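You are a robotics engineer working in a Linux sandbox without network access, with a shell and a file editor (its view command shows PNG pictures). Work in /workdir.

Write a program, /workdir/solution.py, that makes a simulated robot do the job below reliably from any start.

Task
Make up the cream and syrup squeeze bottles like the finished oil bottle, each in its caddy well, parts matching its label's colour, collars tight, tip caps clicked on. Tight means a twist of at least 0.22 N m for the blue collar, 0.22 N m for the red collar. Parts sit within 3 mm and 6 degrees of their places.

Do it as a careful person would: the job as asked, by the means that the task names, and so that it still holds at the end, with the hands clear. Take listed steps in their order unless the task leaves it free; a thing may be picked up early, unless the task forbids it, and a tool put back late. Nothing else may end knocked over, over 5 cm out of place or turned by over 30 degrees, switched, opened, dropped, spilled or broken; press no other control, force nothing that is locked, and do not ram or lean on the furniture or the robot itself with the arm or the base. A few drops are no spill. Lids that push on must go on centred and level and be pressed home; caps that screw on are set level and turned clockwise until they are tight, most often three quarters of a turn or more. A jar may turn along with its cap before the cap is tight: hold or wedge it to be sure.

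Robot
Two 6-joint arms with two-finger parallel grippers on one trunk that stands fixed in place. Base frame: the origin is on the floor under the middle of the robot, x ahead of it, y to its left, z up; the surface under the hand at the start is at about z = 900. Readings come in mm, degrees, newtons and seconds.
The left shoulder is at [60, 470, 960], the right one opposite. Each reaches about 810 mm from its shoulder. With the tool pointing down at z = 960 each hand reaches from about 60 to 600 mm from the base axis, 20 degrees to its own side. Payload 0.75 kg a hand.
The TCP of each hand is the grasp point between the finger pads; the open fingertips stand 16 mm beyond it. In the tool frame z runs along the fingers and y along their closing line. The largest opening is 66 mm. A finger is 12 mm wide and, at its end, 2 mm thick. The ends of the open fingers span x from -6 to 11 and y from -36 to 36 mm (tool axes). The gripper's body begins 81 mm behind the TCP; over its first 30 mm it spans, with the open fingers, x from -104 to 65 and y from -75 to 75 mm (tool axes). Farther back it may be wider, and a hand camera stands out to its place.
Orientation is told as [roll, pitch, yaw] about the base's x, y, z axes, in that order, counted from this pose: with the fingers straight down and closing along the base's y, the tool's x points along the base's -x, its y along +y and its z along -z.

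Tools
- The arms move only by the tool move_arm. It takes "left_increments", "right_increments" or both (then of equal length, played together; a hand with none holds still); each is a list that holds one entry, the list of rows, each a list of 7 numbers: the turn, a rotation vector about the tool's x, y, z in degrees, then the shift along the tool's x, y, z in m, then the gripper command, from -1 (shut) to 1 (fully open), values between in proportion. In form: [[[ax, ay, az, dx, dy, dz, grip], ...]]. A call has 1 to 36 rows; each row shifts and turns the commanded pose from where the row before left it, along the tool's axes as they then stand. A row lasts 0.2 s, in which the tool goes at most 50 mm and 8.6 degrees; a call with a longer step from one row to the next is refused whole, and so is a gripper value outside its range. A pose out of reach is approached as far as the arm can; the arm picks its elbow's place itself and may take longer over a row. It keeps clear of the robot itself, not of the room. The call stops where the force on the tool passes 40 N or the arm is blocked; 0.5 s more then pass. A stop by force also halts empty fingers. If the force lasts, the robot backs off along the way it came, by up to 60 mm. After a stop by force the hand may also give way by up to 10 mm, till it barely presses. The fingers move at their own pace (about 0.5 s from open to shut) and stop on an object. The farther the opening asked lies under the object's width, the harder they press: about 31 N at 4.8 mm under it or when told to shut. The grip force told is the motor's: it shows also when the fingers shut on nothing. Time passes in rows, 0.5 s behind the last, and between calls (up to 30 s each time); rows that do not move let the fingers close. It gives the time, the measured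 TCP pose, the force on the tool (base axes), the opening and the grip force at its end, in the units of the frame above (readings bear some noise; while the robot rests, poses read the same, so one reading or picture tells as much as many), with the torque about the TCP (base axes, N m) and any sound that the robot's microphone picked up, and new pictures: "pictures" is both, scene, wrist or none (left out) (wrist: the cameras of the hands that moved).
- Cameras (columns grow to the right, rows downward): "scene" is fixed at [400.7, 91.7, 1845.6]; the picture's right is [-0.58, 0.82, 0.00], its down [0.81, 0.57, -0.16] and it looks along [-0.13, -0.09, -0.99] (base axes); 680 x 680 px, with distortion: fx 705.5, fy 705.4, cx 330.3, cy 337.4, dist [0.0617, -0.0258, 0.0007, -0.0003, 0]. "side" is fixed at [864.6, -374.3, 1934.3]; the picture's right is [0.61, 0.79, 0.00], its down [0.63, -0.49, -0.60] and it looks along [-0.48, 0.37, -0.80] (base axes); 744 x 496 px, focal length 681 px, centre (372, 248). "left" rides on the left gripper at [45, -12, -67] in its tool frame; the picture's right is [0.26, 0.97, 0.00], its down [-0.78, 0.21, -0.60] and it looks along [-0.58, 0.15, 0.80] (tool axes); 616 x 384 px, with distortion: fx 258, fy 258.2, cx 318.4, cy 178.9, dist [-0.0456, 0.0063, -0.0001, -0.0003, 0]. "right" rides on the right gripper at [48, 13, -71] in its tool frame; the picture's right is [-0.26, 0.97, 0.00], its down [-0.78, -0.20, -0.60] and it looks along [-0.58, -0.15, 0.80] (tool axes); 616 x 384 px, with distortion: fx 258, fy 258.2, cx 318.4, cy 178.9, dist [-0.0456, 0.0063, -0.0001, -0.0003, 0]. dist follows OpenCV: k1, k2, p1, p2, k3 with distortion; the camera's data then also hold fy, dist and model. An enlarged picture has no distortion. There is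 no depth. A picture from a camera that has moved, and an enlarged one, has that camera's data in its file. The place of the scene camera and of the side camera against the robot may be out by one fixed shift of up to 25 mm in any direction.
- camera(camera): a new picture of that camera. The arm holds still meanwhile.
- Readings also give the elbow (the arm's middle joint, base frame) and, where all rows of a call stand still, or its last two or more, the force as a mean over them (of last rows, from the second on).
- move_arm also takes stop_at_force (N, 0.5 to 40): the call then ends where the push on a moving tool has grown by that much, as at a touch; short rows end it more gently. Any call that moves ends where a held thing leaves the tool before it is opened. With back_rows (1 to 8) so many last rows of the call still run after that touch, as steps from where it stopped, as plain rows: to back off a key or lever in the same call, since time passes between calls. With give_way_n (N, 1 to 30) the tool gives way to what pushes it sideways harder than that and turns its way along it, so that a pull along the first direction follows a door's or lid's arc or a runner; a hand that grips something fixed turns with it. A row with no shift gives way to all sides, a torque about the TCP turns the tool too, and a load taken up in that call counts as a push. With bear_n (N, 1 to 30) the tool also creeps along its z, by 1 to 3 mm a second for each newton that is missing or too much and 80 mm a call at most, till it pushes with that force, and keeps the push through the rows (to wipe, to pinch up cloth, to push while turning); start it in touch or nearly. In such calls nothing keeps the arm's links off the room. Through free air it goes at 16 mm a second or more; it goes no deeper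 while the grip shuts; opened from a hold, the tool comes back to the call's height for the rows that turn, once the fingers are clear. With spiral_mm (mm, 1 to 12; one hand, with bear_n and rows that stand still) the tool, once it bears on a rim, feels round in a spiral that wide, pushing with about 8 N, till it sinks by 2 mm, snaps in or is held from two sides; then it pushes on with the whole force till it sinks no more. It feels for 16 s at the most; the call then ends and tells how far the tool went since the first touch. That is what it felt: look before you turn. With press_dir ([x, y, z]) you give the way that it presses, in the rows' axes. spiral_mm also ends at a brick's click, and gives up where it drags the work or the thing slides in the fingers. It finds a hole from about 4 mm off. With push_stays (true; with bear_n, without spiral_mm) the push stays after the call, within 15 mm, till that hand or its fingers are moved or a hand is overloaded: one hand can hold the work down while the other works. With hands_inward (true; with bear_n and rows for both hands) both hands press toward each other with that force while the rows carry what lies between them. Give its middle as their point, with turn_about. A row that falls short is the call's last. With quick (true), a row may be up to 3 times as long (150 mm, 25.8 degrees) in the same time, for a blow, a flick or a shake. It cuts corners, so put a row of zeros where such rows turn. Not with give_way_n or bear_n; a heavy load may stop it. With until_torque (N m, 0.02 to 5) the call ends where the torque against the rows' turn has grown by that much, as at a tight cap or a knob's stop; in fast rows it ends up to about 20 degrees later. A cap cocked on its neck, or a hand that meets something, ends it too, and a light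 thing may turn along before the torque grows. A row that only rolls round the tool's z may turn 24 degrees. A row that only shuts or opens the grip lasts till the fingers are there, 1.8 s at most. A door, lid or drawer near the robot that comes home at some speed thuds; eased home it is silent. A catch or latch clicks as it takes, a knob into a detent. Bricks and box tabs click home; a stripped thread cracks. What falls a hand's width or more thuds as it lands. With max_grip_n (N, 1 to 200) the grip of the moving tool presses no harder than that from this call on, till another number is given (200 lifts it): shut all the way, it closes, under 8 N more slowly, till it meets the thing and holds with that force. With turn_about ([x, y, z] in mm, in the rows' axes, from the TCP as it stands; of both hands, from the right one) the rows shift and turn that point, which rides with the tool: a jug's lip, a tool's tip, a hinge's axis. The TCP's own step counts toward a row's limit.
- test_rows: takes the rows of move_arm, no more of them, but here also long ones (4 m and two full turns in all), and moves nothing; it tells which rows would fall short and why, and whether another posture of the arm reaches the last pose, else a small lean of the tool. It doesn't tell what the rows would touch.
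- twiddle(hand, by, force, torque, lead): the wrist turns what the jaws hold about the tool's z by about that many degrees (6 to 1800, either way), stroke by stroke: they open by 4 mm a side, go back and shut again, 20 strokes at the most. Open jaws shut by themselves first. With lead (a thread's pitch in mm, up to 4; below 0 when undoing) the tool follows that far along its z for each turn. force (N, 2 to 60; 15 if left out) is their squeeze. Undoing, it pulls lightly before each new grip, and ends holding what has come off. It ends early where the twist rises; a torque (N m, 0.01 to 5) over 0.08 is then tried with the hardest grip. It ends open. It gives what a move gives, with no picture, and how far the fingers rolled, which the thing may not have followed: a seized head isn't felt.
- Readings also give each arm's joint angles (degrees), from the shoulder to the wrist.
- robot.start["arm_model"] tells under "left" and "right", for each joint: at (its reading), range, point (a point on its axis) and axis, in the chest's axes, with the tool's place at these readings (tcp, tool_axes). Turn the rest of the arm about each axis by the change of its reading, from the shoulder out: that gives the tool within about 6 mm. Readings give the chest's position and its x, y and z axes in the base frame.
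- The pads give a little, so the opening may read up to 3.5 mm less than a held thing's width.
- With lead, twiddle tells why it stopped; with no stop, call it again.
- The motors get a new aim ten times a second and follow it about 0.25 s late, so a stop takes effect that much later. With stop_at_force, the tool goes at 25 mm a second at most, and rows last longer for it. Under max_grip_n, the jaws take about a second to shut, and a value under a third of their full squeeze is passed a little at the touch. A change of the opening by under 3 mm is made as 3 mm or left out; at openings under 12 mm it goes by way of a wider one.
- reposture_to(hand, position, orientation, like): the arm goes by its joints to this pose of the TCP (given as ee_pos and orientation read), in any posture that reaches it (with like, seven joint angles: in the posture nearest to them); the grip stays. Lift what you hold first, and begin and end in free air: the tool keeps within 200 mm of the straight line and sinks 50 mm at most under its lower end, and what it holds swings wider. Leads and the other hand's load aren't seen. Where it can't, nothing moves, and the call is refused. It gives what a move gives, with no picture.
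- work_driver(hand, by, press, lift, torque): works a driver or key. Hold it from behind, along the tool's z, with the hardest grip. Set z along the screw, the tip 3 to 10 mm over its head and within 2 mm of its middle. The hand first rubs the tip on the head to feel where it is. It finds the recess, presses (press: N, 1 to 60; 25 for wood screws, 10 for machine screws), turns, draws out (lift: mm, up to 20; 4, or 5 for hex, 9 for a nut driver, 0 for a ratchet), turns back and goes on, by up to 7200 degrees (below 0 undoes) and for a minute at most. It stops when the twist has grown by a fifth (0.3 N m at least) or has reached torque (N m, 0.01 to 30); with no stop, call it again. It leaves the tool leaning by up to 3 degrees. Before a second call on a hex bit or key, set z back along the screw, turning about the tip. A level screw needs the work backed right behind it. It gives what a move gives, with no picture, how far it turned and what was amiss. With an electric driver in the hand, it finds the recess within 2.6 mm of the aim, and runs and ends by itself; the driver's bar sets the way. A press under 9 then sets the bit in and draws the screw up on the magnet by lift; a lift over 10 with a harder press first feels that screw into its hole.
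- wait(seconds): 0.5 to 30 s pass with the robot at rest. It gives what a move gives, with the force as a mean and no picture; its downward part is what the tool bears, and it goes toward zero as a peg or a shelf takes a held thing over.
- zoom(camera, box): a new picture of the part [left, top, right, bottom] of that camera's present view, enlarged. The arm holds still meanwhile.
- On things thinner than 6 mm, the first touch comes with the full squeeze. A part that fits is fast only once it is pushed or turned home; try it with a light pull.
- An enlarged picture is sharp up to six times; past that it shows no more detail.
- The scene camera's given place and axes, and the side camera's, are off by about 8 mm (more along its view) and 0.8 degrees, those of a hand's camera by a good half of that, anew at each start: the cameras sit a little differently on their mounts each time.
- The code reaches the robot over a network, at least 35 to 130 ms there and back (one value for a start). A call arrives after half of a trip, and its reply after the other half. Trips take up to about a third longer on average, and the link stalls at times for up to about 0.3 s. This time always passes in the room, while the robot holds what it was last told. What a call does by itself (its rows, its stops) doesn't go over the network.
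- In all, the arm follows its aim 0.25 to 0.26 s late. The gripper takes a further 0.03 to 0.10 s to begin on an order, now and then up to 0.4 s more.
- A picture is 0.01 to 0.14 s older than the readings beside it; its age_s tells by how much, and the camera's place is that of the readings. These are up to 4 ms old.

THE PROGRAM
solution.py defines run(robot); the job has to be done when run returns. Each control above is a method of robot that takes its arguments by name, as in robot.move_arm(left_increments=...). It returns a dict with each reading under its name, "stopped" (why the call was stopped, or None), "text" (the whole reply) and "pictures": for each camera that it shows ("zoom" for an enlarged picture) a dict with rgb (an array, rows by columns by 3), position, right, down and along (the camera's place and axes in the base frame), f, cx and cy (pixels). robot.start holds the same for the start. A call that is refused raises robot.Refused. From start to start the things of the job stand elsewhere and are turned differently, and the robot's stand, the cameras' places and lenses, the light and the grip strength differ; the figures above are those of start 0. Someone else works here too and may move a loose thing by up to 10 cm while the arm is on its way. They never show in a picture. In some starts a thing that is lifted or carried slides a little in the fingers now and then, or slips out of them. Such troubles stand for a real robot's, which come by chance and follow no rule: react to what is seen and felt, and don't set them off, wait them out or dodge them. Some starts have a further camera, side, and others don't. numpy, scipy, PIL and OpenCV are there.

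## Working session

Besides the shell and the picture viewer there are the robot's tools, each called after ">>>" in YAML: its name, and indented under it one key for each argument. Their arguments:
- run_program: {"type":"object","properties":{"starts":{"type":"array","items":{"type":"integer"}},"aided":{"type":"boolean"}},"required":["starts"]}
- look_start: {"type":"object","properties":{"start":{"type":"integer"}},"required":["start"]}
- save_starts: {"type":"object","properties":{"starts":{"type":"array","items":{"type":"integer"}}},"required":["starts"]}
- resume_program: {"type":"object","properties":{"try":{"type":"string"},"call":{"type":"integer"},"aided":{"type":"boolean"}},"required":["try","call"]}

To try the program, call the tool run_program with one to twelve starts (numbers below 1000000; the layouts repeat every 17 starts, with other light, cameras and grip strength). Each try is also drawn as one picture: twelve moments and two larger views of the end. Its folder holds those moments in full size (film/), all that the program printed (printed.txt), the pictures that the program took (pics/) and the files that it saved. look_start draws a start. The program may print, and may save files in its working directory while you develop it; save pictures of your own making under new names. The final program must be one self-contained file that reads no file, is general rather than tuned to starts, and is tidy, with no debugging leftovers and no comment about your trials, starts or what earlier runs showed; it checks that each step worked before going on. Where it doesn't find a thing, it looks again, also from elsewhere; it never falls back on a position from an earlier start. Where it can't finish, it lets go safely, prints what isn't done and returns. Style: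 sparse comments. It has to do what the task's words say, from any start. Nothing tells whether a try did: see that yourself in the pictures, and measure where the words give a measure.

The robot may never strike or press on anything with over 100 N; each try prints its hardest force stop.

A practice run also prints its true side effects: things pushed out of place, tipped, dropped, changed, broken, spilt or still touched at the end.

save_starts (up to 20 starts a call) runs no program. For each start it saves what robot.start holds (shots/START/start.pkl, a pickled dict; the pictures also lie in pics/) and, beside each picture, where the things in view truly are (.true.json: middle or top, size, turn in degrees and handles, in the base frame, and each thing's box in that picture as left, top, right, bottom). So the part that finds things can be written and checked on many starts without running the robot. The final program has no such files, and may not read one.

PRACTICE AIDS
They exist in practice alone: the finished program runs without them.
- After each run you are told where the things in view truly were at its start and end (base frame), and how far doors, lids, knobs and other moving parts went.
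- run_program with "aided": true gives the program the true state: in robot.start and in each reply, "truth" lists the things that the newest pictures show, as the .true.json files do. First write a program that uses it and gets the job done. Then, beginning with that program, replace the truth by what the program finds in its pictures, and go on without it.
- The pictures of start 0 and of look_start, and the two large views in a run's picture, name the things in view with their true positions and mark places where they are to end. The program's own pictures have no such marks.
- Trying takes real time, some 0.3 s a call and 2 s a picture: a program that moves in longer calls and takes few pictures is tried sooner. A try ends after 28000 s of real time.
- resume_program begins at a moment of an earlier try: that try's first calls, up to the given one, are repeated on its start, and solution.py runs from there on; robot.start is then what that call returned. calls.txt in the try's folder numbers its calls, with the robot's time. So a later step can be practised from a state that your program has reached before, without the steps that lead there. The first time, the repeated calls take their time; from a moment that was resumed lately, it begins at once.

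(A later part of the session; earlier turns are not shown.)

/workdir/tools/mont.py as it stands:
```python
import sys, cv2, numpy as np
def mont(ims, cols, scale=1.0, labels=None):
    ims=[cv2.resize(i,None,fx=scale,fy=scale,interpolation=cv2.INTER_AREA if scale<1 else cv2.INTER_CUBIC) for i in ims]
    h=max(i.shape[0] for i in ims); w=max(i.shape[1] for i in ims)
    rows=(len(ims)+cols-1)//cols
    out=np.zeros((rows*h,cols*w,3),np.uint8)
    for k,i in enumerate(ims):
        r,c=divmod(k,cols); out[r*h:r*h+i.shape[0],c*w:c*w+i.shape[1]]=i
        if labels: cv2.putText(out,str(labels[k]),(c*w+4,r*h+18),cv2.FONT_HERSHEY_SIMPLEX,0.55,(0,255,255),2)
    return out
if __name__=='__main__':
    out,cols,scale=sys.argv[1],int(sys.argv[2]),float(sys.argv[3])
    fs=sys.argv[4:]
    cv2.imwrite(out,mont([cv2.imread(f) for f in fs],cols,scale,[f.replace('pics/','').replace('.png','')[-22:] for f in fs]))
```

```bash
cd /workdir; sed -n 1,130p runs/023_start307/log.txt | cut -c1-230
```

```text
[0 0s] cameras ['scene', 'right', 'left']
[0 0s] == survey  (checkpoint 0) real 0s cpu 2s pics 4
[1 8s]     l 31 [ 230.  450. 1160.    0.   10.] miss [-0.6  0.2  0. ] turn 0.4 F [ 4.4 -1.1  5.5] Tz 0.04 w65.9 --+++- 
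[2 14s]     r 28 [ 230. -450. 1160.   -0.   10.] miss [-0.3  0.3  0.5] turn 0.3 F [4.8 2.4 6.4] Tz -0.05 w65.9 --++-- 
[3 14s]   pic1 scene  S0 
[4 14s]   pic2 confirm scene caddy [512.  72. 900.] True 0.91
[5 14s]   pic3 confirm scene blue collar [380.64  36.78 900.  ] True 0.75
[6 14s]   pic4 confirm scene red collar [332.8  -51.63 900.  ] True 0.96
[7 14s]   pic5 confirm scene blue nozzle [429.63 150.97 900.  ] True 0.93
[8 14s]   pic6 confirm scene red nozzle [ 542.17 -140.    900.  ] True 0.95
[9 14s]   pic7 confirm scene blue bottle [370.76 386.24 900.  ] False 0.38
[10 14s]   pic8 confirm scene red bottle [687.67 121.79 900.  ] False 0.26
[11 14s]   pic9 confirm scene red bottle [703.08 202.11 900.  ] False 0.25
[12 14s]   pic10 confirm scene blue cap [412.18 106.99 900.  ] True 0.98
[13 14s]   pic11 confirm scene red cap [ 449.93 -171.73  900.  ] True 0.97
[14 31s]     l 9 [ 210.  270. 1160.  -20.   30.] miss [1.1 0.7 1.7] turn 0.2 F [-1.4  5.8 -4.3] Tz 0.03 w65.9 ++---+ 
[15 32s]     l 1 [ 210.  270. 1160.  -20.   30.] miss [0.4 0.4 0.7] turn 0.4 F [-2.2  4.2 -7.4] Tz -0.06 w65.9 -+-++- 
[16 32s]   pic12 left ccad:0.85/38.5 bcol:0.96/41.0 rcol:1.00/46.1 bnoz:0.80/36.2 rnoz:0.79/48.9 bcap:1.00/37.9 rcap:1.00/51.3 S14 
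[17 32s]   pic13 confirm left blue bottle [353.16 387.55 900.  ] True 0.83
[18 32s]   pic14 confirm left red bottle [ 440.49 -116.64  900.  ] True 0.86
[19 43s]     l 24 [ 260.   90. 1135.    5.   30.] miss [ 0.26 -1.83  0.06] turn 0.3 F [-3.9 11.9 -7.3] Tz -0.17 w65.9 ++--++ 
[20 43s]   pic15 left ccad:0.96/1.9 bcol:1.00/2.1 bnoz:0.89/2.0 rnoz:0.89/1.8 bbot:0.76/3.5 rbot:0.86/0.9 bcap:1.00/2.1 S11 
[21 50s]     l 24 [ 420.  340. 1160.  -80.   25.] miss [-0.19 -2.85  0.95] turn 0.4 F [-6.8  0.6 -4.8] Tz 0.03 w65.9 -+-++- 
[22 50s]   pic16 left ccad:0.97/2.9 bcol:0.88/1.9 bnoz:0.87/2.7 rnoz:0.82/2.1 rbot:0.80/1.6 bcap:1.00/2.3 S7 
[23 50s]   pic17 confirm left green oil [477.12 342.21 900.  ] False 0.77
[23 50s]   pic18 left l-1:0.98/0.0 l1:1.00/0.0 S6 
[24 58s]     l 22 [ 230.  450. 1160.    0.   10.] miss [-1.99  0.42 -2.6 ] turn 0.7 F [5.2 0.4 6. ] Tz -0.07 w65.9 --+-++ 
[25 62s]     r 9 [ 210. -270. 1160.   20.   30.] miss [1.9 0.4 2.7] turn 0.4 F [-1.4 -6.  -6. ] Tz -0.10 w65.9 ++---+ 
[26 63s]     r 1 [ 210. -270. 1160.   20.   30.] miss [ 0.4 -1.8  1.2] turn 0.4 F [-2.1 -1.8 -2.2] Tz -0.12 w65.9 -+-+-- 
[27 63s]   pic19 right ccad:0.96/54.0 bcol:0.97/45.5 bnoz:0.87/50.8 rnoz:0.89/49.5 rbot:0.89/45.8 bcap:0.98/48.9 rcap:1.00/44.0 S9 
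[28 71s]     r 24 [ 260.  -90. 1135.   -5.   30.] miss [-0.96  0.38 -2.83] turn 0.2 F [ -3.5 -10.6  -7.5] Tz 0.12 w65.9 ++--++ 
[29 71s]   pic20 right ccad:0.99/4.6 rbot:0.84/5.5 rcap:1.00/5.9 S6 
[30 78s]     r 24 [ 420. -340. 1160.   80.   25.] miss [0.56 0.17 2.53] turn 0.5 F [-9.5  0.7 -8.7] Tz -0.15 w65.9 -+-++- 
[31 78s]   pic21 right ccad:0.98/8.2 rcol:1.00/6.2 bnoz:0.85/8.5 rnoz:0.93/7.0 bbot:0.77/11.2 rbot:0.79/6.8 bcap:0.64/8.0 rcap:1.00/6.5 S10 
[31 78s]   pic22 right r-1:1.00/0.0 r1:1.00/0.0 S1 
[32 86s]     r 22 [ 230. -450. 1160.   -0.   10.] miss [-0.76 -1.08 -3.2 ] turn 0.7 F [5.5 2.3 6.3] Tz -0.02 w65.9 --+-++ 
[33 86s]   pic23 scene  S0 FAILED {'red bottle': 0.91, 'blue bottle': 0.88, 'caddy': 1.0, 'blue collar': 1.0, 'red collar': 1.0, 'blue nozzle': 0.65, 'red nozzle': 0.65, 'blue cap': 1.0, 'red cap': 1.0}
[34 86s]   pic24 confirm scene caddy [494.  60. 900.] True 0.92
[35 86s]   pic25 confirm scene blue collar [355.37  20.21 900.  ] True 0.77
[36 86s]   pic26 confirm scene red collar [307.37 -69.79 900.  ] True 0.93
[37 86s]   pic27 confirm scene blue nozzle [403.68 135.03 900.  ] True 0.91
[38 86s]   pic28 confirm scene red nozzle [ 519.   -152.87  900.  ] True 0.98
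[39 86s]   pic29 confirm scene blue bottle [344.6  373.52 900.  ] False 0.57
[40 86s]   pic30 confirm scene red bottle [663.69 106.74 900.  ] False 0.25
[41 86s]   pic31 confirm scene red bottle [679.21 189.59 900.  ] False 0.22
[42 86s]   pic32 confirm scene red bottle [674.43 159.65 923.57] False 0.15
[43 86s]   pic33 confirm scene blue cap [388.53  91.7  900.  ] True 0.96
[44 86s]   pic34 confirm scene red cap [ 430.24 -186.95  900.  ] True 0.96
[45 86s]   pic35 scene ccad:0.94/0.2 bcol:0.97/0.2 rcol:0.93/0.2 bnoz:0.97/0.2 rnoz:0.98/0.2 bcap:0.96/0.2 rcap:1.00/0.3 S0 
[46 86s]   pic36 confirm scene blue bottle [344.6  373.54 900.  ] False 0.56
[47 86s]   pic37 confirm scene red bottle [663.68 106.73 900.  ] False 0.29
[48 86s]   pic38 confirm scene red bottle [679.19 189.56 900.  ] False 0.27
[49 86s]   pic39 confirm scene red bottle [674.43 159.65 923.57] False 0.20
[50 125s]     r 29 [ 359.2 -111.1 1105.1   -8.6   31.2] miss [0.4  1.39 1.49] turn 0.6 F [-2.7 -7.6 -3.1] Tz 0.08 w65.9 ++--++ 
[51 125s]   pic40 right ccad:1.00/1.8 rcap:1.00/1.8 S11 
[51 125s]   pic41 retrace right blue bottle False 0.00
[51 125s]   pic42 retrace right red bottle True 0.90
[52 134s]     r 29 [ 230. -450. 1160.   -0.   10.] miss [-0.15  0.38 -0.24] turn 0.3 F [ 2.2  0.6 -5.1] Tz -0.04 w65.9 ---++- 
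[53 137s]     l 10 [ 295.6  392.5 1094.5   41.2   11. ] miss [ 1.77  0.47 -0.32] turn 0.7 F [-5.5  2.8 -4.8] Tz -0.01 w65.9 ++---+ 
[54 137s]   pic43 left  S0 
[54 137s]   pic44 retrace left blue bottle True 0.83
[55 141s]     l 10 [ 230.  450. 1160.    0.   10.] miss [ 0.12 -1.18  1.51] turn 0.4 F [-0.1  0.3 -6.3] Tz 0.01 w65.9 ---++- 
[56 145s]     r 13 [ 208.2 -395.7 1089.7   57.4   28.3] miss [-1.35  0.9  -1.59] turn 0.5 F [2.9 2.8 4.6] Tz -0.08 w65.9 --+++- 
[57 145s]   pic45 right ccad:0.90/3.5 bcol:0.80/3.4 rcol:1.00/3.5 bnoz:0.66/3.6 rnoz:0.93/3.3 rbot:0.92/3.3 bcap:0.79/3.5 rcap:1.00/3.3 S16 
[58 145s]   pic46 confirm right green oil [483.33 359.26 900.  ] True 0.90
[58 145s]   pic47 scene ccad:0.95/0.2 goil:0.82/1.5 bcol:0.99/0.5 rcol:0.90/0.7 bnoz:0.97/0.3 rnoz:0.96/0.3 bbot:0.75/2.1 bcap:1.00/0.4 rcap:1.00/0.5 S11 FAILED {'red bottle': 0.9}
[58 145s] == prepare  (checkpoint 58) real 379s cpu 71s pics 45
[58 145s] == transfer red bottle {'cost': 6.9, 'side': 'right', 'grip': 78.5, 'tilt': 56.0, 'take': 80.3, 'put': 91.8, 'spot': None} (checkpoint 58) real 404s cpu 78s pics 45
[59 163s]     r 28 [ 411.8 -224.6 1052.7   80.3   56. ] miss [1.45 1.17 3.47] turn 0.7 F [-9.3 -2.4 -1. ] Tz -0.05 w65.9 ++-++- 
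[60 163s]   pic48 right ccad:0.94/2.9 goil:0.83/4.2 bcol:0.88/2.2 bnoz:0.79/2.9 rnoz:0.97/2.2 bbot:0.79/4.1 rbot:0.87/1.8 bcap:0.82/2.7 S10 
[61 166s]     r 5 [ 422.  -163.4 1010.8   80.2   56. ] miss [0.99 1.63 0.87] turn 0.3 F [-8.3 -5.5 -1.3] Tz 0.31 w65.9 ++-+-- 
[62 166s]   pic49 right ccad:0.86/0.0 goil:0.84/0.4 bcol:0.88/0.2 bnoz:0.80/0.1 rnoz:0.95/0.2 bbot:0.82/0.5 rbot:0.83/0.2 bcap:0.89/0.2 S4 
[62 166s]     red bottle in None local [ 429.81 -118.84  900.  ] lean 0.0 | at [ 429.81 -118.84  900.  ] lean 0.0 | true [421.0, -116.0] z900.0 yaw -10 tilt 0
[63 168s]     r 3 [ 425.7 -142.9  996.8   80.3   56. ] miss [ 1.14 -0.12 -0.44] turn 0.1 F [-8.  -4.7  0.3] Tz 0.29 w65.9 ++-+-- 
[64 169s]     r 2 [ 427.4 -133.1  990.1   80.3   56. ] miss [-0.55 -0.4   0.46] turn 0.3 F [-7.3 -4.3  0.7] Tz 0.34 w65.9 ++-+-- 
[65 170s]     r 1 [ 428.5 -126.6  985.6   80.3   56. ] miss [-0.25 -0.86  0.03] turn 0.3 F [-8.2 -5.7 -0.1] Tz 0.25 w65.9 ++-+-+ 
[67 174s]     r 5 [ 428.5 -126.6 1010.6   80.3   56. ] miss [-0.18  0.4   6.49] turn 0.8 F [-0.2  0.6 -8.7] Tz -0.26 w46.6 ----++ 
[68 174s]   pic50 right ccad:0.89/0.5 bcol:0.90/0.4 bnoz:0.81/0.5 rnoz:1.00/0.4 bbot:0.94/0.9 rbot:0.81/0.8 bcap:0.87/0.5 S5 
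[68 174s]     red bottle in right tool local [66.73  0.28 53.39] lean 123.4 | at [ 428.53 -121.61  918.09] lean 1.5 | true [421.0, -117.0] z918.0 yaw -10 tilt 1
[69 179s]     r 10 [ 497.   -88.2 1041.1   90.4   56.6] miss [ 0.09 -0.7  -0.27] turn 0.6 F [-12.7  -5.   -5. ] Tz -0.26 w46.6 -+--++ 
[70 179s]   pic51 right ccad:0.83/0.7 bnoz:0.85/0.9 bbot:0.89/1.4 rbot:0.77/1.2 bcap:1.00/0.8 S4 
[70 179s]     red bottle in right tool local [67.35  1.27 52.96] lean 122.6 | at [495.28 -81.68 955.37] lean 1.1 | true [488.0, -77.0] z955.0 yaw 0 tilt 1
[71 184s]     r 10 [ 497.3    3.3 1036.3   89.6   57.3] miss [-4.35 -0.64 -4.04] turn 0.5 F [2.1 0.5 2.1] Tz 0.22 w46.6 ++++-- 
[72 184s]   pic52 right ccad:1.00/0.6 bnoz:1.00/0.6 bbot:0.83/0.7 rbot:0.81/0.2 S4 
[72 184s]     red bottle in right tool local [67.44  1.16 52.87] lean 122.6 | at [500.84  11.54 954.4 ] lean 0.4 | true [493.0, 15.0] z953.0 yaw -1 tilt 1
[73 185s]     r 1 [ 497.3    3.3 1030.3   89.5   57.4] miss [-2.59 -0.95 -0.08] turn 0.3 F [19.4 11.  -1. ] Tz 0.22 w46.6 +-++-- 
[74 185s]   pic53 right ccad:1.00/0.2 bnoz:1.00/0.2 bbot:0.87/0.3 rbot:0.81/0.0 S2 
[74 185s]     red bottle in right tool local [67.43  1.16 52.91] lean 122.6 | at [498.51  11.55 944.41] lean 0.7 | true [491.0, 15.0] z944.0 yaw -1 tilt 2
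[75 187s]     r 1 [ 497.3    3.3 1026.3   89.6   57.4] miss [-0.41 -0.19 -0.29] turn 0.3 F [19.3 11.2 -0.3] Tz 0.25 w46.6 --++-- 
[76 188s]     r 1 [ 497.3    3.3 1023.3   89.6   57.4] miss [ 0.57 -1.32 -2.96] turn 0.7 F [15.8 10.7 -0.9] Tz 0.12 w46.6 --++-- 
[77 189s]     r 2 [ 497.3    3.3 1015.3   89.6   57.4] miss [ 1.28 -0.42 -3.71] turn 0.4 F [-9.6 -5.8 -0.7] Tz -0.24 w46.6 ++--++ T
[78 190s]     r 2 [ 497.3    3.3 1007.3   89.6   57.4] miss [  1.14  -1.56 -11.65] turn 0.9 F [ 2.8 -2.9  9.4] Tz 0.43 w46.6 ++++-- T
[79 191s]     r 2 [497.3   3.3 999.3  89.6  57.4] miss [  0.72  -2.83 -19.82] turn 1.2 F [ 6.  -0.4 15.5] Tz 0.59 w46.6 ++++-- T
[80 192s]     r 2 [497.3   3.3 991.3  89.6  57.4] miss [  0.72  -2.99 -27.71] turn 1.4 F [ 6.  0. 18.] Tz 0.56 w46.6 ++++-- T
[81 192s]   pic54 right ccad:1.00/0.5 bnoz:1.00/0.1 bbot:0.82/0.5 rbot:0.80/1.3 S3 
[81 192s]     red bottle in right tool local [67.71  0.96 51.68] lean 121.9 | at [495.78  12.33 932.85] lean 1.2 | true [488.0, 15.0] z932.0 yaw -1 tilt 1
[82 196s]     r 8 [ 497.3    3.3 1035.8   89.6   57.4] miss [2.05 1.42 4.31] turn 0.6 F [-0.1  0.6 -8.3] Tz -0.23 w46.6 ----++ 
[83 197s]     r 1 [ 497.4    3.5 1035.8   89.2   58.1] miss [-0.36  2.19 -1.15] turn 0.5 F [ 0.4 -0.4 -7. ] Tz 0.27 w46.6 +--+-+ 
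[84 197s]   pic55 right ccad:1.00/0.2 bnoz:1.00/0.4 bbot:0.85/1.1 rbot:0.77/0.8 S3 
[84 197s]     red bottle in right tool local [67.73  1.3  52.43] lean 122.1 | at [496.44   9.03 951.17] lean 1.2 | true [489.0, 13.0] z951.0 yaw 0 tilt 2
[85 199s]     r 1 [ 497.8    3.3 1030.2   89.3   57.9] miss [-1.59 -0.53 -2.94] turn 0.6 F [17.  10.7 -0.1] Tz 0.27 w46.6 +-++-- 
[86 199s]   pic56 right ccad:1.00/0.5 bnoz:1.00/0.5 bbot:0.79/0.6 rbot:0.78/0.1 S4 
[86 199s]     red bottle in right tool local [67.64  1.34 52.45] lean 122.2 | at [498.19  11.07 947.21] lean 0.7 | true [490.0, 14.0] z946.0 yaw -1 tilt 2
[87 200s]     r 2 [ 497.7    3.4 1026.2   89.2   57.8] miss [ 0.75 -1.94 -2.63] turn 1.1 F [15.5 10.9 -1.2] Tz 0.31 w46.6 --++-- 
[88 201s]     r 1 [ 497.7    3.4 1023.2   89.2   57.8] miss [ 0.14 -0.87 -1.83] turn 0.7 F [15.5 10.4 -1.3] Tz 0.26 w46.6 --++-- 
[89 203s]     r 2 [ 497.7    3.4 1015.2   89.2   57.8] miss [ 1.03 -0.69 -3.8 ] turn 0.6 F [ 4.4 -0.6  7.7] Tz 0.45 w46.6 ++++-- T
[90 204s]     r 2 [ 497.7    3.4 1007.2   89.2   57.8] miss [  0.92  -1.09 -11.8 ] turn 0.8 F [-0.7 -2.6  9.9] Tz 0.27 w46.6 ++++-- T
[91 205s]     r 2 [497.7   3.4 999.2  89.2  57.8] miss [  0.27  -3.34 -20.18] turn 1.5 F [ 5.3 -1.2 16.4] Tz 0.49 w46.6 ++++-- T
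[92 206s]     r 2 [497.7   3.4 991.2  89.2  57.8] miss [ -0.    -4.26 -28.3 ] turn 1.8 F [ 4.9 -1.3 18. ] Tz 0.58 w46.6 ++++-- T
[93 206s]   pic57 right ccad:1.00/1.0 bnoz:1.00/0.9 bbot:0.87/0.9 rbot:0.81/2.0 S5 
[93 206s]     red bottle in right tool local [68.16  1.36 50.51] lean 121.0 | at [496.61  12.33 934.4 ] lean 1.1 | true [489.0, 15.0] z933.0 yaw -1 tilt 1
[94 210s]     r 8 [ 497.7    3.4 1035.4   89.2   57.8] miss [1.9  0.84 4.65] turn 0.7 F [-2.1 -0.1 -8.6] Tz -0.23 w46.6 ----++ 
[95 211s]     r 1 [ 498.     3.7 1035.4   89.6   59. ] miss [ 1.49  0.23 -0.19] turn 0.3 F [-15.7  -9.4  -4.9] Tz -0.24 w46.6 -+-++- 
[96 211s]   pic58 right ccad:1.00/1.0 bnoz:1.00/1.0 bbot:0.84/1.4 rbot:0.82/0.6 S3 
[96 211s]     red bottle in right tool local [68.31  1.66 51.06] lean 121.1 | at [495.25  10.41 949.91] lean 1.3 | true [488.0, 15.0] z948.0 yaw 0 tilt 1
[97 212s]     r 1 [ 498.2    3.6 1029.9   89.4   58.9] miss [ 0.24  0.11 -3.58] turn 0.3 F [3.2 2.3 3. ] Tz 0.30 w46.6 -+++-- 
[98 212s]   pic59 right ccad:1.00/0.5 bnoz:1.00/0.5 bbot:0.80/0.6 rbot:0.79/0.1 S4 
[98 212s]     red bottle in right tool local [68.31  1.75 51.03] lean 121.1 | at [496.35  10.51 948.38] lean 1.3 | true [489.0, 15.0] z947.0 yaw 0 tilt 2
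[99 214s]     r 2 [ 498.2    3.7 1025.9   89.1   58.9] miss [-2.22  0.25 -2.99] turn 0.3 F [2.9 0.4 1.6] Tz 0.21 w46.6 ++++-- 
[100 215s]     r 1 [ 498.2    3.7 1022.9   89.1   58.9] miss [-1.1   0.64  0.53] turn 0.4 F [ 2.2 -0.1  1.6] Tz 0.30 w46.6 ++++-- 
[101 216s]     r 2 [ 498.2    3.7 1014.9   89.1   58.9] miss [-0.11 -1.26 -5.13] turn 0.7 F [ 6.5 -0.6  9.3] Tz 0.42 w46.6 ++++-- T
[102 216s]   pic60 right ccad:1.00/0.5 bnoz:1.00/0.3 bbot:0.90/0.6 rbot:0.82/0.6 S1 
[102 216s]     red bottle in right tool local [68.17  1.48 50.57] lean 121.1 | at [497.29  11.69 935.12] lean 1.2 | true [489.0, 16.0] z933.0 yaw -1 tilt 1
[103 219s]     r 4 [ 498.2    3.7 1035.5   89.1   58.9] miss [1.67 0.08 7.64] turn 1.0 F [-2.1 -0.2 -8.1] Tz -0.26 w46.6 --+++- 
[103 219s] TROUBLE the red bottle does not go into its seat
[105 228s]     r 23 [ 320.5  158.8 1014.5   38.3   58.9] miss [ 3.43 -2.08  1.03] turn 1.0 F [1.4 3.5 2.2] Tz -0.20 w46.6 +++--+ 
[106 228s]   pic61 right ccad:0.84/1.5 goil:0.94/1.5 bnoz:0.84/1.6 bbot:0.89/1.7 rbot:0.80/0.8 bcap:1.00/1.6 S7 
[107 230s]     r 4 [320.7 158.7 998.9  38.3  59.4] miss [ 1.08 -1.08 -0.08] turn 0.2 F [-0.3 -6.6 -1. ] Tz 0.24 w46.6 +++--+ 
[108 231s]     r 2 [320.7 158.7 990.9  38.3  59.4] miss [ 1.29 -0.21 -1.48] turn 0.2 F [-0.2  2.   2.1] Tz -0.24 w46.6 -++--+ 
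[109 233s]     r 3 [320.7 158.7 981.9  38.3  59.4] miss [-0.63 -1.13 -3.82] turn 0.4 F [0.7 0.4 1.5] Tz 0.07 w46.6 -++--+ T
```

```bash
cd /workdir; grep -n -E '== |TROUBLE|!!' runs/023_start307/log.txt | cut -c1-200 | head -40; L=$(grep -n 'held thing left' runs/023_start307/log.txt | head -1 | cut -d: -f1); sed -n "$((L-16)),$((L+4))p" runs/023_start307/log.txt | cut -c1-220; echo; L=$(grep -n 'held thing left' runs/023_start300/log.txt | head -1 | cut -d: -f1); sed -n "$((L-12)),$((L+16))p" runs/023_start300/log.txt | cut -c1-220
```

```text
2:[0 0s] == survey  (checkpoint 0) real 0s cpu 2s pics 4
67:[58 145s] == prepare  (checkpoint 58) real 379s cpu 71s pics 45
68:[58 145s] == transfer red bottle {'cost': 6.9, 'side': 'right', 'grip': 78.5, 'tilt': 56.0, 'take': 80.3, 'put': 91.8, 'spot': None} (checkpoint 58) real 404s cpu 78s pics 45
125:[103 219s] TROUBLE the red bottle does not go into its seat
135:[113 236s] == transfer red bottle {'cost': 6.0, 'side': 'left', 'grip': 78.5, 'tilt': 42.0, 'take': -50.5, 'put': -88.2, 'spot': None} (checkpoint 113) real 531s cpu 95s pics 60
187:[154 302s] TROUBLE the red bottle does not go into its seat
197:[164 319s] == transfer red bottle {'cost': 3.3, 'side': 'left', 'grip': 78.5, 'tilt': 49.0, 'take': -38.2, 'put': -88.2, 'spot': None} (checkpoint 164) real 623s cpu 109s pics 75
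249:[204 370s] TROUBLE the red bottle does not go into its seat
276:[229 440s] == transfer red bottle {'cost': 3.4, 'side': 'left', 'grip': 78.5, 'tilt': 49.0, 'take': -38.5, 'put': -88.3, 'spot': None} (checkpoint 229) real 764s cpu 135s pics 95
331:[272 507s] TROUBLE the red bottle does not go into its seat
341:[282 524s] == transfer red bottle {'cost': 3.4, 'side': 'left', 'grip': 78.5, 'tilt': 49.0, 'take': -37.6, 'put': -88.2, 'spot': None} (checkpoint 282) real 871s cpu 149s pics 110
394:[322 576s] TROUBLE the red bottle does not go into its seat
404:[332 593s] == transfer blue bottle {'cost': 0.9, 'side': 'left', 'grip': 78.5, 'tilt': 35.0, 'take': -25.0, 'put': 1.9, 'spot': None} (checkpoint 332) real 967s cpu 163s pics 124
416:[344 619s] !! stopped=stopped in row 7 (left hand): the held thing left the tool; the commanded pose is now the measured one | left joints allow a turn about the tool's z of: [180.0, -160.0] heard
417:[344 619s] TROUBLE stopped in row 7 (left hand): the held thing left the tool; the commanded pose is now the measured one
459:[378 728s] TROUBLE the blue bottle is not to be seen
503:[410 843s] TROUBLE the blue bottle is not to be seen
571:[465 1051s] TROUBLE the blue bottle is not to be seen
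613:[498 1186s] TROUBLE the blue bottle is not to be seen
614:[498 1186s] == transfer red bottle {'cost': 3.4, 'side': 'left', 'grip': 78.5, 'tilt': 49.0, 'take': -37.5, 'put': -88.2, 'spot': None} (checkpoint 498) real 1450s cpu 273s pics 189
668:[540 1246s] TROUBLE the red bottle does not go into its seat
678:[550 1262s] == transfer red bottle {'cost': 3.4, 'side': 'left', 'grip': 78.5, 'tilt': 49.0, 'take': -38.4, 'put': -88.5, 'spot': None} (checkpoint 550) real 1528s cpu 287s pics 204
727:[587 1308s] TROUBLE the red bottle does not go into its seat
737:[597 1324s] == transfer red bottle {'cost': 3.3, 'side': 'left', 'grip': 78.5, 'tilt': 49.0, 'take': -37.8, 'put': -88.2, 'spot': None} (checkpoint 597) real 1596s cpu 298s pics 218
789:[637 1374s] TROUBLE the red bottle does not go into its seat
864:[699 1581s] == transfer red bottle {'cost': 4.2, 'side': 'left', 'grip': 78.5, 'tilt': 49.0, 'take': -40.4, 'put': -88.2, 'spot': None} (checkpoint 699) real 1804s cpu 349s pics 252
917:[740 1648s] TROUBLE the red bottle does not go into its seat
927:[750 1664s] == transfer red bottle {'cost': 3.3, 'side': 'left', 'grip': 78.5, 'tilt': 49.0, 'take': -37.6, 'put': -88.1, 'spot': None} (checkpoint 750) real 1884s cpu 364s pics 267
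941:[760 1680s] TROUBLE the red bottle has slid in the fingers
997:[807 1850s] TROUBLE the blue bottle is not to be seen
1039:[841 1968s] TROUBLE the blue bottle is not to be seen
1084:[879 2112s] TROUBLE the blue bottle is not to be seen
1152:[929 2307s] TROUBLE the blue bottle is not to be seen
1194:[960 2421s] TROUBLE the blue bottle is not to be seen
1195:[960 2421s] == inspect  (checkpoint 960) real 2418s cpu 504s pics 348
[330 591s]     l 2 [ 379.3  -45.4 1002.   -37.    51.7] miss [-0.83  0.64 -3.92] turn 0.8 F [  5.  -12.5  -0.8] Tz -0.18 w65.4 +-+++- 
[331 593s]     l 4 [ 357.4  -28.9 1026.7  -37.    51.7] miss [-1.24  0.05 -1.45] turn 0.4 F [  5.7 -11.5  -0.2] Tz -0.11 w65.4 +-++++ 
[332 593s]   pic129 left ccad:0.95/0.6 rbot:0.93/3.8 rcap:1.00/0.2 S2 
[332 593s]     red bottle in None local [391.93 -55.31 900.  ] lean 0.0 | at [391.93 -55.31 900.  ] lean 0.0 | true [387.0, -53.0] z900.0 yaw -37 tilt 0
[332 593s] == transfer blue bottle {'cost': 0.9, 'side': 'left', 'grip': 78.5, 'tilt': 35.0, 'take': -25.0, 'put': 1.9, 'spot': None} (checkpoint 332) real 967s cpu 163s pics 124
[334 604s]     l 38 [ 274.3  404.1 1086.3  -25.    35. ] miss [3.53 1.36 6.69] turn 0.4 F [ 1.5 -1.4 -4.3] Tz 0.07 w65.4 ---++- 
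[335 604s]   pic130 left ccad:0.88/0.8 goil:0.72/1.2 bcol:0.92/0.6 bnoz:0.86/0.7 bbot:0.90/1.0 rbot:1.00/0.2 bcap:1.00/0.6 S8 
[336 607s]     l 6 [ 313.2  386.2 1024.8  -25.1   35. ] miss [ 0.3   0.23 -2.94] turn 0.4 F [0.1 1.9 4.6] Tz -0.03 w65.4 +++--+ 
[337 607s]   pic131 left ccad:0.88/0.5 goil:0.86/0.6 bcol:1.00/0.3 bnoz:0.89/0.4 bbot:0.88/0.5 rbot:1.00/0.2 bcap:0.97/0.3 S4 
[337 607s]     blue bottle in None local [340.94 373.22 900.  ] lean 0.0 | at [340.94 373.22 900.  ] lean 0.0 | true [334.0, 375.0] z900.0 yaw -115 tilt 0
[338 609s]     l 3 [ 326.2  380.1 1004.3  -25.1   35. ] miss [ 0.08  0.44 -1.17] turn 0.2 F [0.3 1.1 5.4] Tz 0.02 w65.4 ++++-- 
[339 610s]     l 2 [332.4 377.2 994.5 -25.1  35. ] miss [-1.23  0.93  0.09] turn 0.1 F [-0.5  1.4  4.6] Tz -0.03 w65.4 ++++-- 
[340 611s]     l 1 [336.6 375.3 988.  -25.1  35. ] miss [ 0.02 -0.25  0.  ] turn 0.2 F [ 0.1 -0.1  5.6] Tz -0.06 w65.4 ++++-- 
[342 615s]     l 5 [ 336.6  375.3 1013.   -25.1   35. ] miss [ 1.72 -1.13  6.05] turn 1.3 F [ 1.6 -0.7 -8.9] Tz 0.03 w46.6 ----++ 
[343 615s]   pic132 left ccad:0.89/0.0 goil:0.71/0.2 bnoz:0.89/0.1 bbot:0.88/0.6 bcap:0.99/0.1 S1 
[343 615s]     blue bottle in left tool local [46.86  0.06 74.18] lean 144.5 | at [337.08 375.12 918.96] lean 1.8 | true [332.0, 376.0] z918.0 yaw -115 tilt 2
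[344 619s] !! stopped=stopped in row 7 (left hand): the held thing left the tool; the commanded pose is now the measured one | left joints allow a turn about the tool's z of: [180.0, -160.0] heard: thud, thud stopped in 
[344 619s] TROUBLE stopped in row 7 (left hand): the held thing left the tool; the commanded pose is now the measured one
[347 626s]     l 9 [ 230.  450. 1160.    0.   10.] miss [ 0.63 -1.12 -1.46] turn 0.6 F [ 0.5 -1.6 -6.6] Tz 0.01 w16.0 ---++- 
[348 626s]   pic133 scene ccad:0.88/0.1 goil:0.80/0.3 bcol:0.96/0.4 rcol:0.89/0.6 bnoz:0.96/0.2 rnoz:0.96/0.2 rbot:0.70/0.5 bcap:1.00/0.2 rcap:1.00/0.4 S14 
[349 626s]   pic134 scene ccad:0.90/0.0 goil:0.81/0.2 bcol:0.94/0.2 rcol:0.90/0.3 bnoz:0.97/0.1 rnoz:0.96/0.1 rbot:0.79/0.2 bcap:0.98/0.1 rcap:1.00/0.2 S7 

[39 94s] == transfer red bottle {'cost': 2.9, 'side': 'right', 'grip': 78.5, 'tilt': 42.0, 'take': -0.2, 'put': 72.9, 'spot': None} (checkpoint 39) real 268s cpu 51s pics 28
[41 126s]     r 63 [ 337.6 -212.2 1076.5   -0.2   42. ] miss [-1.07 -0.78 -1.17] turn 0.4 F [-0.2  0.4  5.6] Tz -0.17 w66.0 +++--+ 
[42 126s]   pic25 right ccad:0.96/0.5 rcol:1.00/0.4 bnoz:0.91/0.4 bbot:0.93/0.6 rbot:0.94/0.5 S1 
[43 129s]     r 5 [ 387.8 -212.4 1020.7   -0.2   42. ] miss [ 0.11 -1.7  -0.27] turn 0.6 F [0.1 0.8 5.1] Tz -0.15 w66.0 -++--+ 
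[44 129s]   pic26 right ccad:0.99/0.4 rcol:1.00/0.5 bnoz:0.89/0.4 rbot:0.90/0.6 S2 
[44 129s]     red bottle in None local [ 423.81 -212.44  900.  ] lean 0.0 | at [ 423.81 -212.44  900.  ] lean 0.0 | true [428.0, -210.0] z900.0 yaw -90 tilt 0
[45 131s]     r 3 [ 404.5 -212.4 1002.2   -0.2   42. ] miss [ 0.78 -0.39 -0.44] turn 0.1 F [0.3 0.7 5.1] Tz -0.22 w66.0 -++--+ 
[46 132s]     r 2 [ 412.5 -212.4  993.3   -0.2   42. ] miss [0.35 1.17 2.63] turn 0.5 F [-6.1 -5.1  0.2] Tz -0.22 w66.0 -+---+ 
[47 133s]     r 1 [ 417.9 -212.4  987.3   -0.2   42. ] miss [-0.43  0.29  0.2 ] turn 0.2 F [-4.4 -4.3  0.8] Tz -0.17 w66.0 -+---+ 
[49 137s]     r 5 [ 417.9 -212.4 1012.3   -0.2   42. ] miss [0.44 0.61 6.57] turn 0.8 F [ 0.3  0.8 -9.7] Tz 0.17 w46.5 +--++- 
[50 137s]   pic27 right ccad:0.98/0.4 rcol:0.93/0.4 bnoz:0.92/0.4 rbot:0.85/0.4 S2 
[50 137s]     red bottle in right tool local [54.89 -0.   68.17] lean 137.2 | at [ 421.19 -213.67  918.6 ] lean 1.5 | true [427.0, -211.0] z918.0 yaw -90 tilt 1
[51 141s] !! stopped=stopped in row 6 (right hand): the held thing left the tool; the commanded pose is now the measured one | right joints allow a turn about the tool's z of: [130.0, -210.0] stopped in row 6 (right hand
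[51 141s] TROUBLE stopped in row 6 (right hand): the held thing left the tool; the commanded pose is now the measured one
[54 151s]     r 20 [ 230. -450. 1160.   -0.   10.] miss [1.06 1.36 0.13] turn 0.5 F [ 1.7  0.9 -6.1] Tz -0.03 w16.0 ---++- 
[55 151s]   pic28 scene ccad:0.95/0.0 goil:0.90/0.1 bcol:1.00/0.1 rcol:1.00/0.0 bnoz:0.97/0.0 rnoz:0.98/0.1 bbot:0.93/0.1 bcap:1.00/0.1 rcap:1.00/0.0 S3 
[56 151s]   pic29 confirm scene red bottle [ 269.91 -209.18  923.57] True 0.31
[56 151s] == transfer red bottle {'cost': 12.3, 'side': 'right', 'grip': 60, 'tilt': 46.0, 'take': 182.2, 'put': 72.9, 'spot': None} (checkpoint 56) real 323s cpu 60s pics 33
[59 166s]     r 38 [ 256.2 -211.8 1016.4  182.2  -44. ] miss [ 0.62  0.19 -4.02] turn 0.6 F [ 1.9 10.   1.5] Tz -0.21 w65.7 +-+--- 
[60 166s]   pic30 right ccad:1.00/0.7 bcol:0.93/0.9 rcol:1.00/0.6 rnoz:0.89/0.6 rbot:0.85/0.5 bcap:1.00/0.7 S1 
[61 170s]     r 7 [ 308.5 -210.   962.5  182.3  -44. ] miss [ 0.95 -1.83 -1.93] turn 0.4 F [-1.   0.5  5.4] Tz -0.22 w65.7 -++--+ 
[62 170s]   pic31 right ccad:0.93/0.3 rcol:0.98/0.2 rnoz:0.87/0.3 rbot:0.85/0.2 bcap:0.99/0.4 S1 
[62 170s]     red bottle in None local [ 408.09 -206.01  923.57] lean 90.0 | at [ 408.09 -206.01  923.57] lean 90.0 | true [350.0, -206.0] z900.0 yaw -88 tilt 90
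[63 172s]     r 3 [ 325.9 -209.3  944.5  182.3  -44. ] miss [-0.86 -0.23  0.85] turn 0.2 F [-1.6  0.1  3.4] Tz -0.21 w65.7 -++--+ 
[64 173s]     r 2 [ 334.2 -209.   935.8  182.3  -44. ] miss [-0.68  1.18  0.27] turn 0.2 F [-3.8 -4.4  2.1] Tz -0.24 w65.7 -+---+ 
[65 174s]     r 1 [ 339.8 -208.8  930.1  182.3  -44. ] miss [1.31 0.46 0.46] turn 0.2 F [-3.5 -4.1  2.8] Tz -0.22 w65.7 -+---+ 
[66 175s]     r 1 [ 339.8 -208.8  930.1  182.3  -44. ] miss [-0.72 -0.8  -0.02] turn 0.6 F [-3.8 -1.5  3.1] Tz -0.22 w65.7 -+---+ 
[68 179s]     r 5 [ 339.8 -208.8  955.1  182.3  -44. ] miss [1.44 1.75 5.61] turn 1.0 F [ 1.7  0.1 -9.8] Tz 0.22 w46.5 +--++- 
[69 179s]   pic32 right ccad:1.00/0.1 rcol:0.87/0.4 rnoz:0.92/0.3 rbot:0.77/2.1 bcap:0.96/0.1 S4 
```

```bash
cd /workdir; python3 tools/mont.py view/a.png 2 1.0 runs/023_start307/dbg/050.jpg runs/023_start307/dbg/051.jpg runs/023_start307/dbg/053.jpg runs/023_start307/dbg/054.jpg; ls view | head -3
```

```text
a.png
a017.png
a019.png
```

View /workdir/view/a.png

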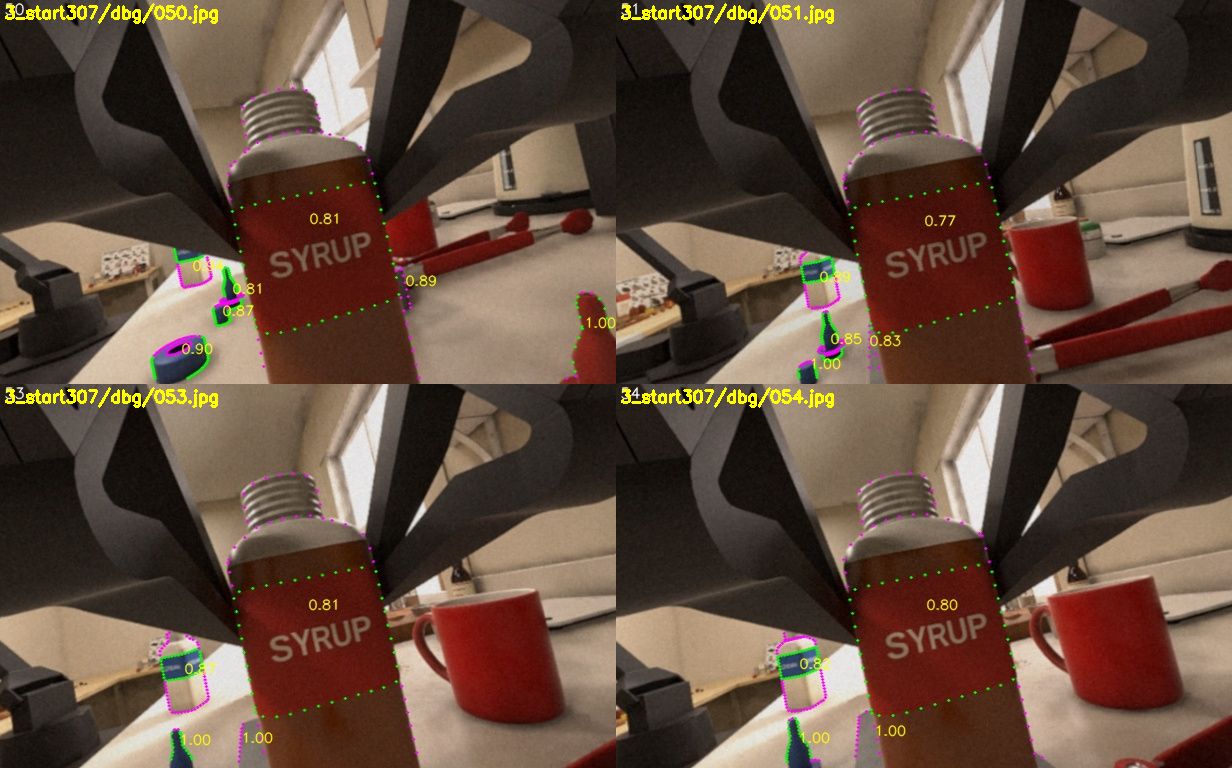

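```bash
cd /workdir; sed -n 135,400p runs/023_start307/log.txt | grep -E 'in (left|right) tool|== |TROUBLE| T$' | awk '/ T$/{t=$0; next} /tool/{ if(t){print t; print; t=""}; next} {print}' | cut -c1-190; cat dev/dbg.py | head -60
```

```text
[113 236s] == transfer red bottle {'cost': 6.0, 'side': 'left', 'grip': 78.5, 'tilt': 42.0, 'take': -50.5, 'put': -88.2, 'spot': None} (checkpoint 113) real 531s cpu 95s pics 60
[134 282s]     l 2 [ 495.8   17.4 1016.4  -86.2   42.5] miss [-0.89  0.77 -5.12] turn 0.6 F [ 16.5 -11.3   3.9] Tz -0.18 w46.6 --++-- T
[135 282s]     red bottle in left tool local [54.46 -0.92 67.59] lean 137.1 | at [496.31  11.86 935.63] lean 0.5 | true [489.0, 14.0] z934.0 yaw -87 tilt 1
[143 291s]     l 2 [ 495.6   17.6 1016.5  -86.5   42.9] miss [-1.91  2.39 -7.79] turn 0.8 F [ 8.3 -3.6  9.9] Tz -0.10 w46.6 ++++-- T
[144 291s]     red bottle in left tool local [54.55 -0.78 67.59] lean 137.0 | at [497.34  10.02 938.06] lean 0.7 | true [489.0, 10.0] z935.0 yaw -87 tilt 2
[152 300s]     l 3 [ 495.7   17.6 1016.6  -86.5   42.9] miss [-0.98  2.85 -8.65] turn 0.7 F [10.8 -6.4 12.1] Tz -0.08 w46.6 -+++-- T
[153 300s]     red bottle in left tool local [54.43 -0.69 67.57] lean 137.2 | at [496.61   9.21 939.13] lean 0.6 | true [488.0, 8.0] z935.0 yaw -87 tilt 1
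[154 302s] TROUBLE the red bottle does not go into its seat
[164 319s] == transfer red bottle {'cost': 3.3, 'side': 'left', 'grip': 78.5, 'tilt': 49.0, 'take': -38.2, 'put': -88.2, 'spot': None} (checkpoint 164) real 623s cpu 109s pics 75
[160 316s]     l 3 [384.7 -50.2 985.7 -37.3  42.9] miss [-0.54  1.99 -3.79] turn 0.7 F [ 2.1 -3.7  7.5] Tz 0.11 w46.6 +++--+ T
[172 329s]     red bottle in left tool local [61.17 -0.59 60.76] lean 130.6 | at [388.27 -54.4  919.46] lean 1.2 | true [384.0, -53.0] z919.0 yaw -38 tilt 1
[184 349s]     l 2 [494.6  19.3 992.6 -87.7  50.6] miss [ -1.7    1.78 -27.35] turn 1.4 F [ 7.1  1.9 19.9] Tz -0.34 w46.6 ++++-- T
[185 349s]     red bottle in left tool local [63.15 -1.22 58.45] lean 128.5 | at [495.59  14.87 934.94] lean 0.7 | true [489.0, 15.0] z933.0 yaw -87 tilt 1
[193 359s]     l 2 [ 495.7   19.  1015.5  -86.9   52.7] miss [-0.79  0.97 -7.74] turn 1.3 F [12.6 -9.   3.7] Tz -0.18 w46.6 --++-- T
[194 359s]     red bottle in left tool local [64.25 -1.64 56.79] lean 127.1 | at [495.15  12.62 938.24] lean 1.3 | true [488.0, 11.0] z935.0 yaw -87 tilt 2
[202 368s]     l 2 [ 495.6   19.  1015.5  -86.9   53. ] miss [-1.57  3.73 -8.16] turn 1.5 F [ 8.6 -2.7 11.4] Tz -0.15 w46.6 -+++-- T
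[203 368s]     red bottle in left tool local [64.3  -1.57 56.76] lean 127.0 | at [495.85   9.07 938.65] lean 1.8 | true [489.0, 8.0] z934.0 yaw -87 tilt 2
[204 370s] TROUBLE the red bottle does not go into its seat
[229 440s] == transfer red bottle {'cost': 3.4, 'side': 'left', 'grip': 78.5, 'tilt': 49.0, 'take': -38.5, 'put': -88.3, 'spot': None} (checkpoint 229) real 764s cpu 135s pics 95
[210 383s]     l 3 [361.1 -93.7 982.8 -37.9  53. ] miss [-1.08  1.17 -3.3 ] turn 0.6 F [ 0.2 -3.1  5.2] Tz 0.16 w46.6 -++--+ T
[240 466s]     red bottle in left tool local [62.99 -0.6  61.01] lean 130.4 | at [ 364.97 -100.    917.73] lean 1.3 | true [361.0, -98.0] z918.0 yaw -38 tilt 1
[252 486s]     l 2 [493.8  17.7 993.9 -88.2  50.3] miss [ -1.9    1.19 -27.65] turn 1.3 F [-0.9  6.4 17.7] Tz -0.22 w46.6 ++++-- T
[253 486s]     red bottle in left tool local [64.69 -0.75 59.07] lean 128.6 | at [495.29  14.54 935.12] lean 0.2 | true [489.0, 15.0] z933.0 yaw -87 tilt 1
[261 496s]     l 2 [ 494.5   17.7 1017.1  -87.7   52.7] miss [-1.17  1.71 -7.69] turn 1.1 F [1.6 1.5 7.4] Tz -0.16 w46.6 ++---+ T
[262 496s]     red bottle in left tool local [65.9  -1.   57.19] lean 127.1 | at [495.    11.38 938.26] lean 1.0 | true [489.0, 9.0] z935.0 yaw -87 tilt 2
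[270 505s]     l 2 [ 494.5   17.6 1017.1  -87.5   52.9] miss [-0.4   1.98 -8.45] turn 0.8 F [ 3.1 -0.3  6.4] Tz -0.14 w46.6 -+++-- T
[271 505s]     red bottle in left tool local [65.94 -1.09 57.14] lean 127.1 | at [493.8   10.8  938.75] lean 1.0 | true [488.0, 8.0] z935.0 yaw -87 tilt 2
[272 507s] TROUBLE the red bottle does not go into its seat
[282 524s] == transfer red bottle {'cost': 3.4, 'side': 'left', 'grip': 78.5, 'tilt': 49.0, 'take': -37.6, 'put': -88.2, 'spot': None} (checkpoint 282) real 871s cpu 149s pics 110
[278 520s]     l 3 [385.2 -49.6 984.3 -37.5  53. ] miss [ 0.07  1.66 -3.22] turn 0.6 F [ 0.9 -3.8  6.4] Tz 0.18 w46.6 -++--+ T
[290 534s]     red bottle in left tool local [63.41 -0.43 60.79] lean 130.2 | at [385.54 -53.02 916.53] lean 1.6 | true [382.0, -52.0] z916.0 yaw -38 tilt 1
[302 555s]     l 2 [ 493.3   17.9 1003.2  -87.4   49.9] miss [ -1.61   2.4  -27.84] turn 1.6 F [ 2.   3.9 16.3] Tz -0.10 w46.6 ++++-- T
[303 555s]     red bottle in left tool local [72.56 -0.93 63.77] lean 128.2 | at [494.43  15.61 935.47] lean 0.6 | true [488.0, 14.0] z933.0 yaw -87 tilt 0
[311 565s]     l 2 [ 493.8   17.8 1026.6  -86.8   51.6] miss [-1.02  1.5  -8.12] turn 0.7 F [-1.3  1.7  5.1] Tz -0.03 w46.6 -+++-- T
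[312 565s]     red bottle in left tool local [72.57 -1.01 64.11] lean 128.3 | at [494.28  12.11 938.57] lean 0.6 | true [488.0, 10.0] z935.0 yaw -87 tilt 1
[320 574s]     l 2 [ 493.9   17.8 1026.6  -86.7   51.6] miss [-1.47  2.75 -8.67] turn 0.8 F [ 9.8 -5.1 11.5] Tz -0.10 w46.6 -+++-- T
[321 574s]     red bottle in left tool local [72.6  -1.02 64.03] lean 128.3 | at [494.64  10.64 939.1 ] lean 0.8 | true [488.0, 7.0] z935.0 yaw -87 tilt 1
[322 576s] TROUBLE the red bottle does not go into its seat
import os
os.environ.setdefault('OMP_NUM_THREADS','1'); os.environ.setdefault('OPENBLAS_NUM_THREADS','1')
import sys,pickle,time,json
sys.path[:0]=['/workdir/dev','/workdir/tools']
import sol
from sol import *
from mont import mont
np.set_printoptions(precision=2,suppress=True,linewidth=170)
NAMES={'stone caddy':'caddy','cream squeeze bottle':'blue bottle','syrup squeeze bottle':'red bottle','finished oil bottle':'green oil'}
for c in('red','blue'): NAMES.update({c+' nozzle':c+' nozzle',c+' collar':c+' collar',c+' tip cap':c+' cap'})
def truths(tr):
    if isinstance(tr,dict): tr=tr.values()
    return {NAMES[t['name']]:t for t in tr if t['name'] in NAMES}
def paint(fit,scale=1,flip=None,text=''):
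    v=fit.view; im=cv2.resize(np.clip(v.image,0,255).astype(np.uint8)[...,::-1].copy(),None,fx=scale,fy=scale,interpolation=cv2.INTER_CUBIC)
    for n,l in fit.lines.items():
        for u,ch in zip(l.pixels,l.channel): cv2.circle(im,tuple(np.round(((u+.5)*scale-.5)*16).astype(int)),14,(0,255,0) if ch else (255,0,255),-1,cv2.LINE_AA,4)
    flip=v.camera in SIGN if flip is None else flip
    if flip: im=im[::-1,::-1].copy()
    for n,l in fit.lines.items():
        u=l.pixels.mean(0); u=(v.size-u if flip else u)*scale
        if hasattr(l,'quality'): cv2.putText(im,'%.2f'%l.quality,tuple(u.astype(int)),0,0.45,(0,255,255),1,cv2.LINE_AA)
    cv2.putText(im,text,(4,14),0,0.5,(255,255,255),1,cv2.LINE_AA)
    return im
def reading(r,side):
    T=shift(*r[side+'_ee_pos']); T[:3,:3]=Rotation.from_euler('xyz',r[side+'_orientation'],degrees=True).as_matrix()@np.diag([-1.,1,-1]); return T
```

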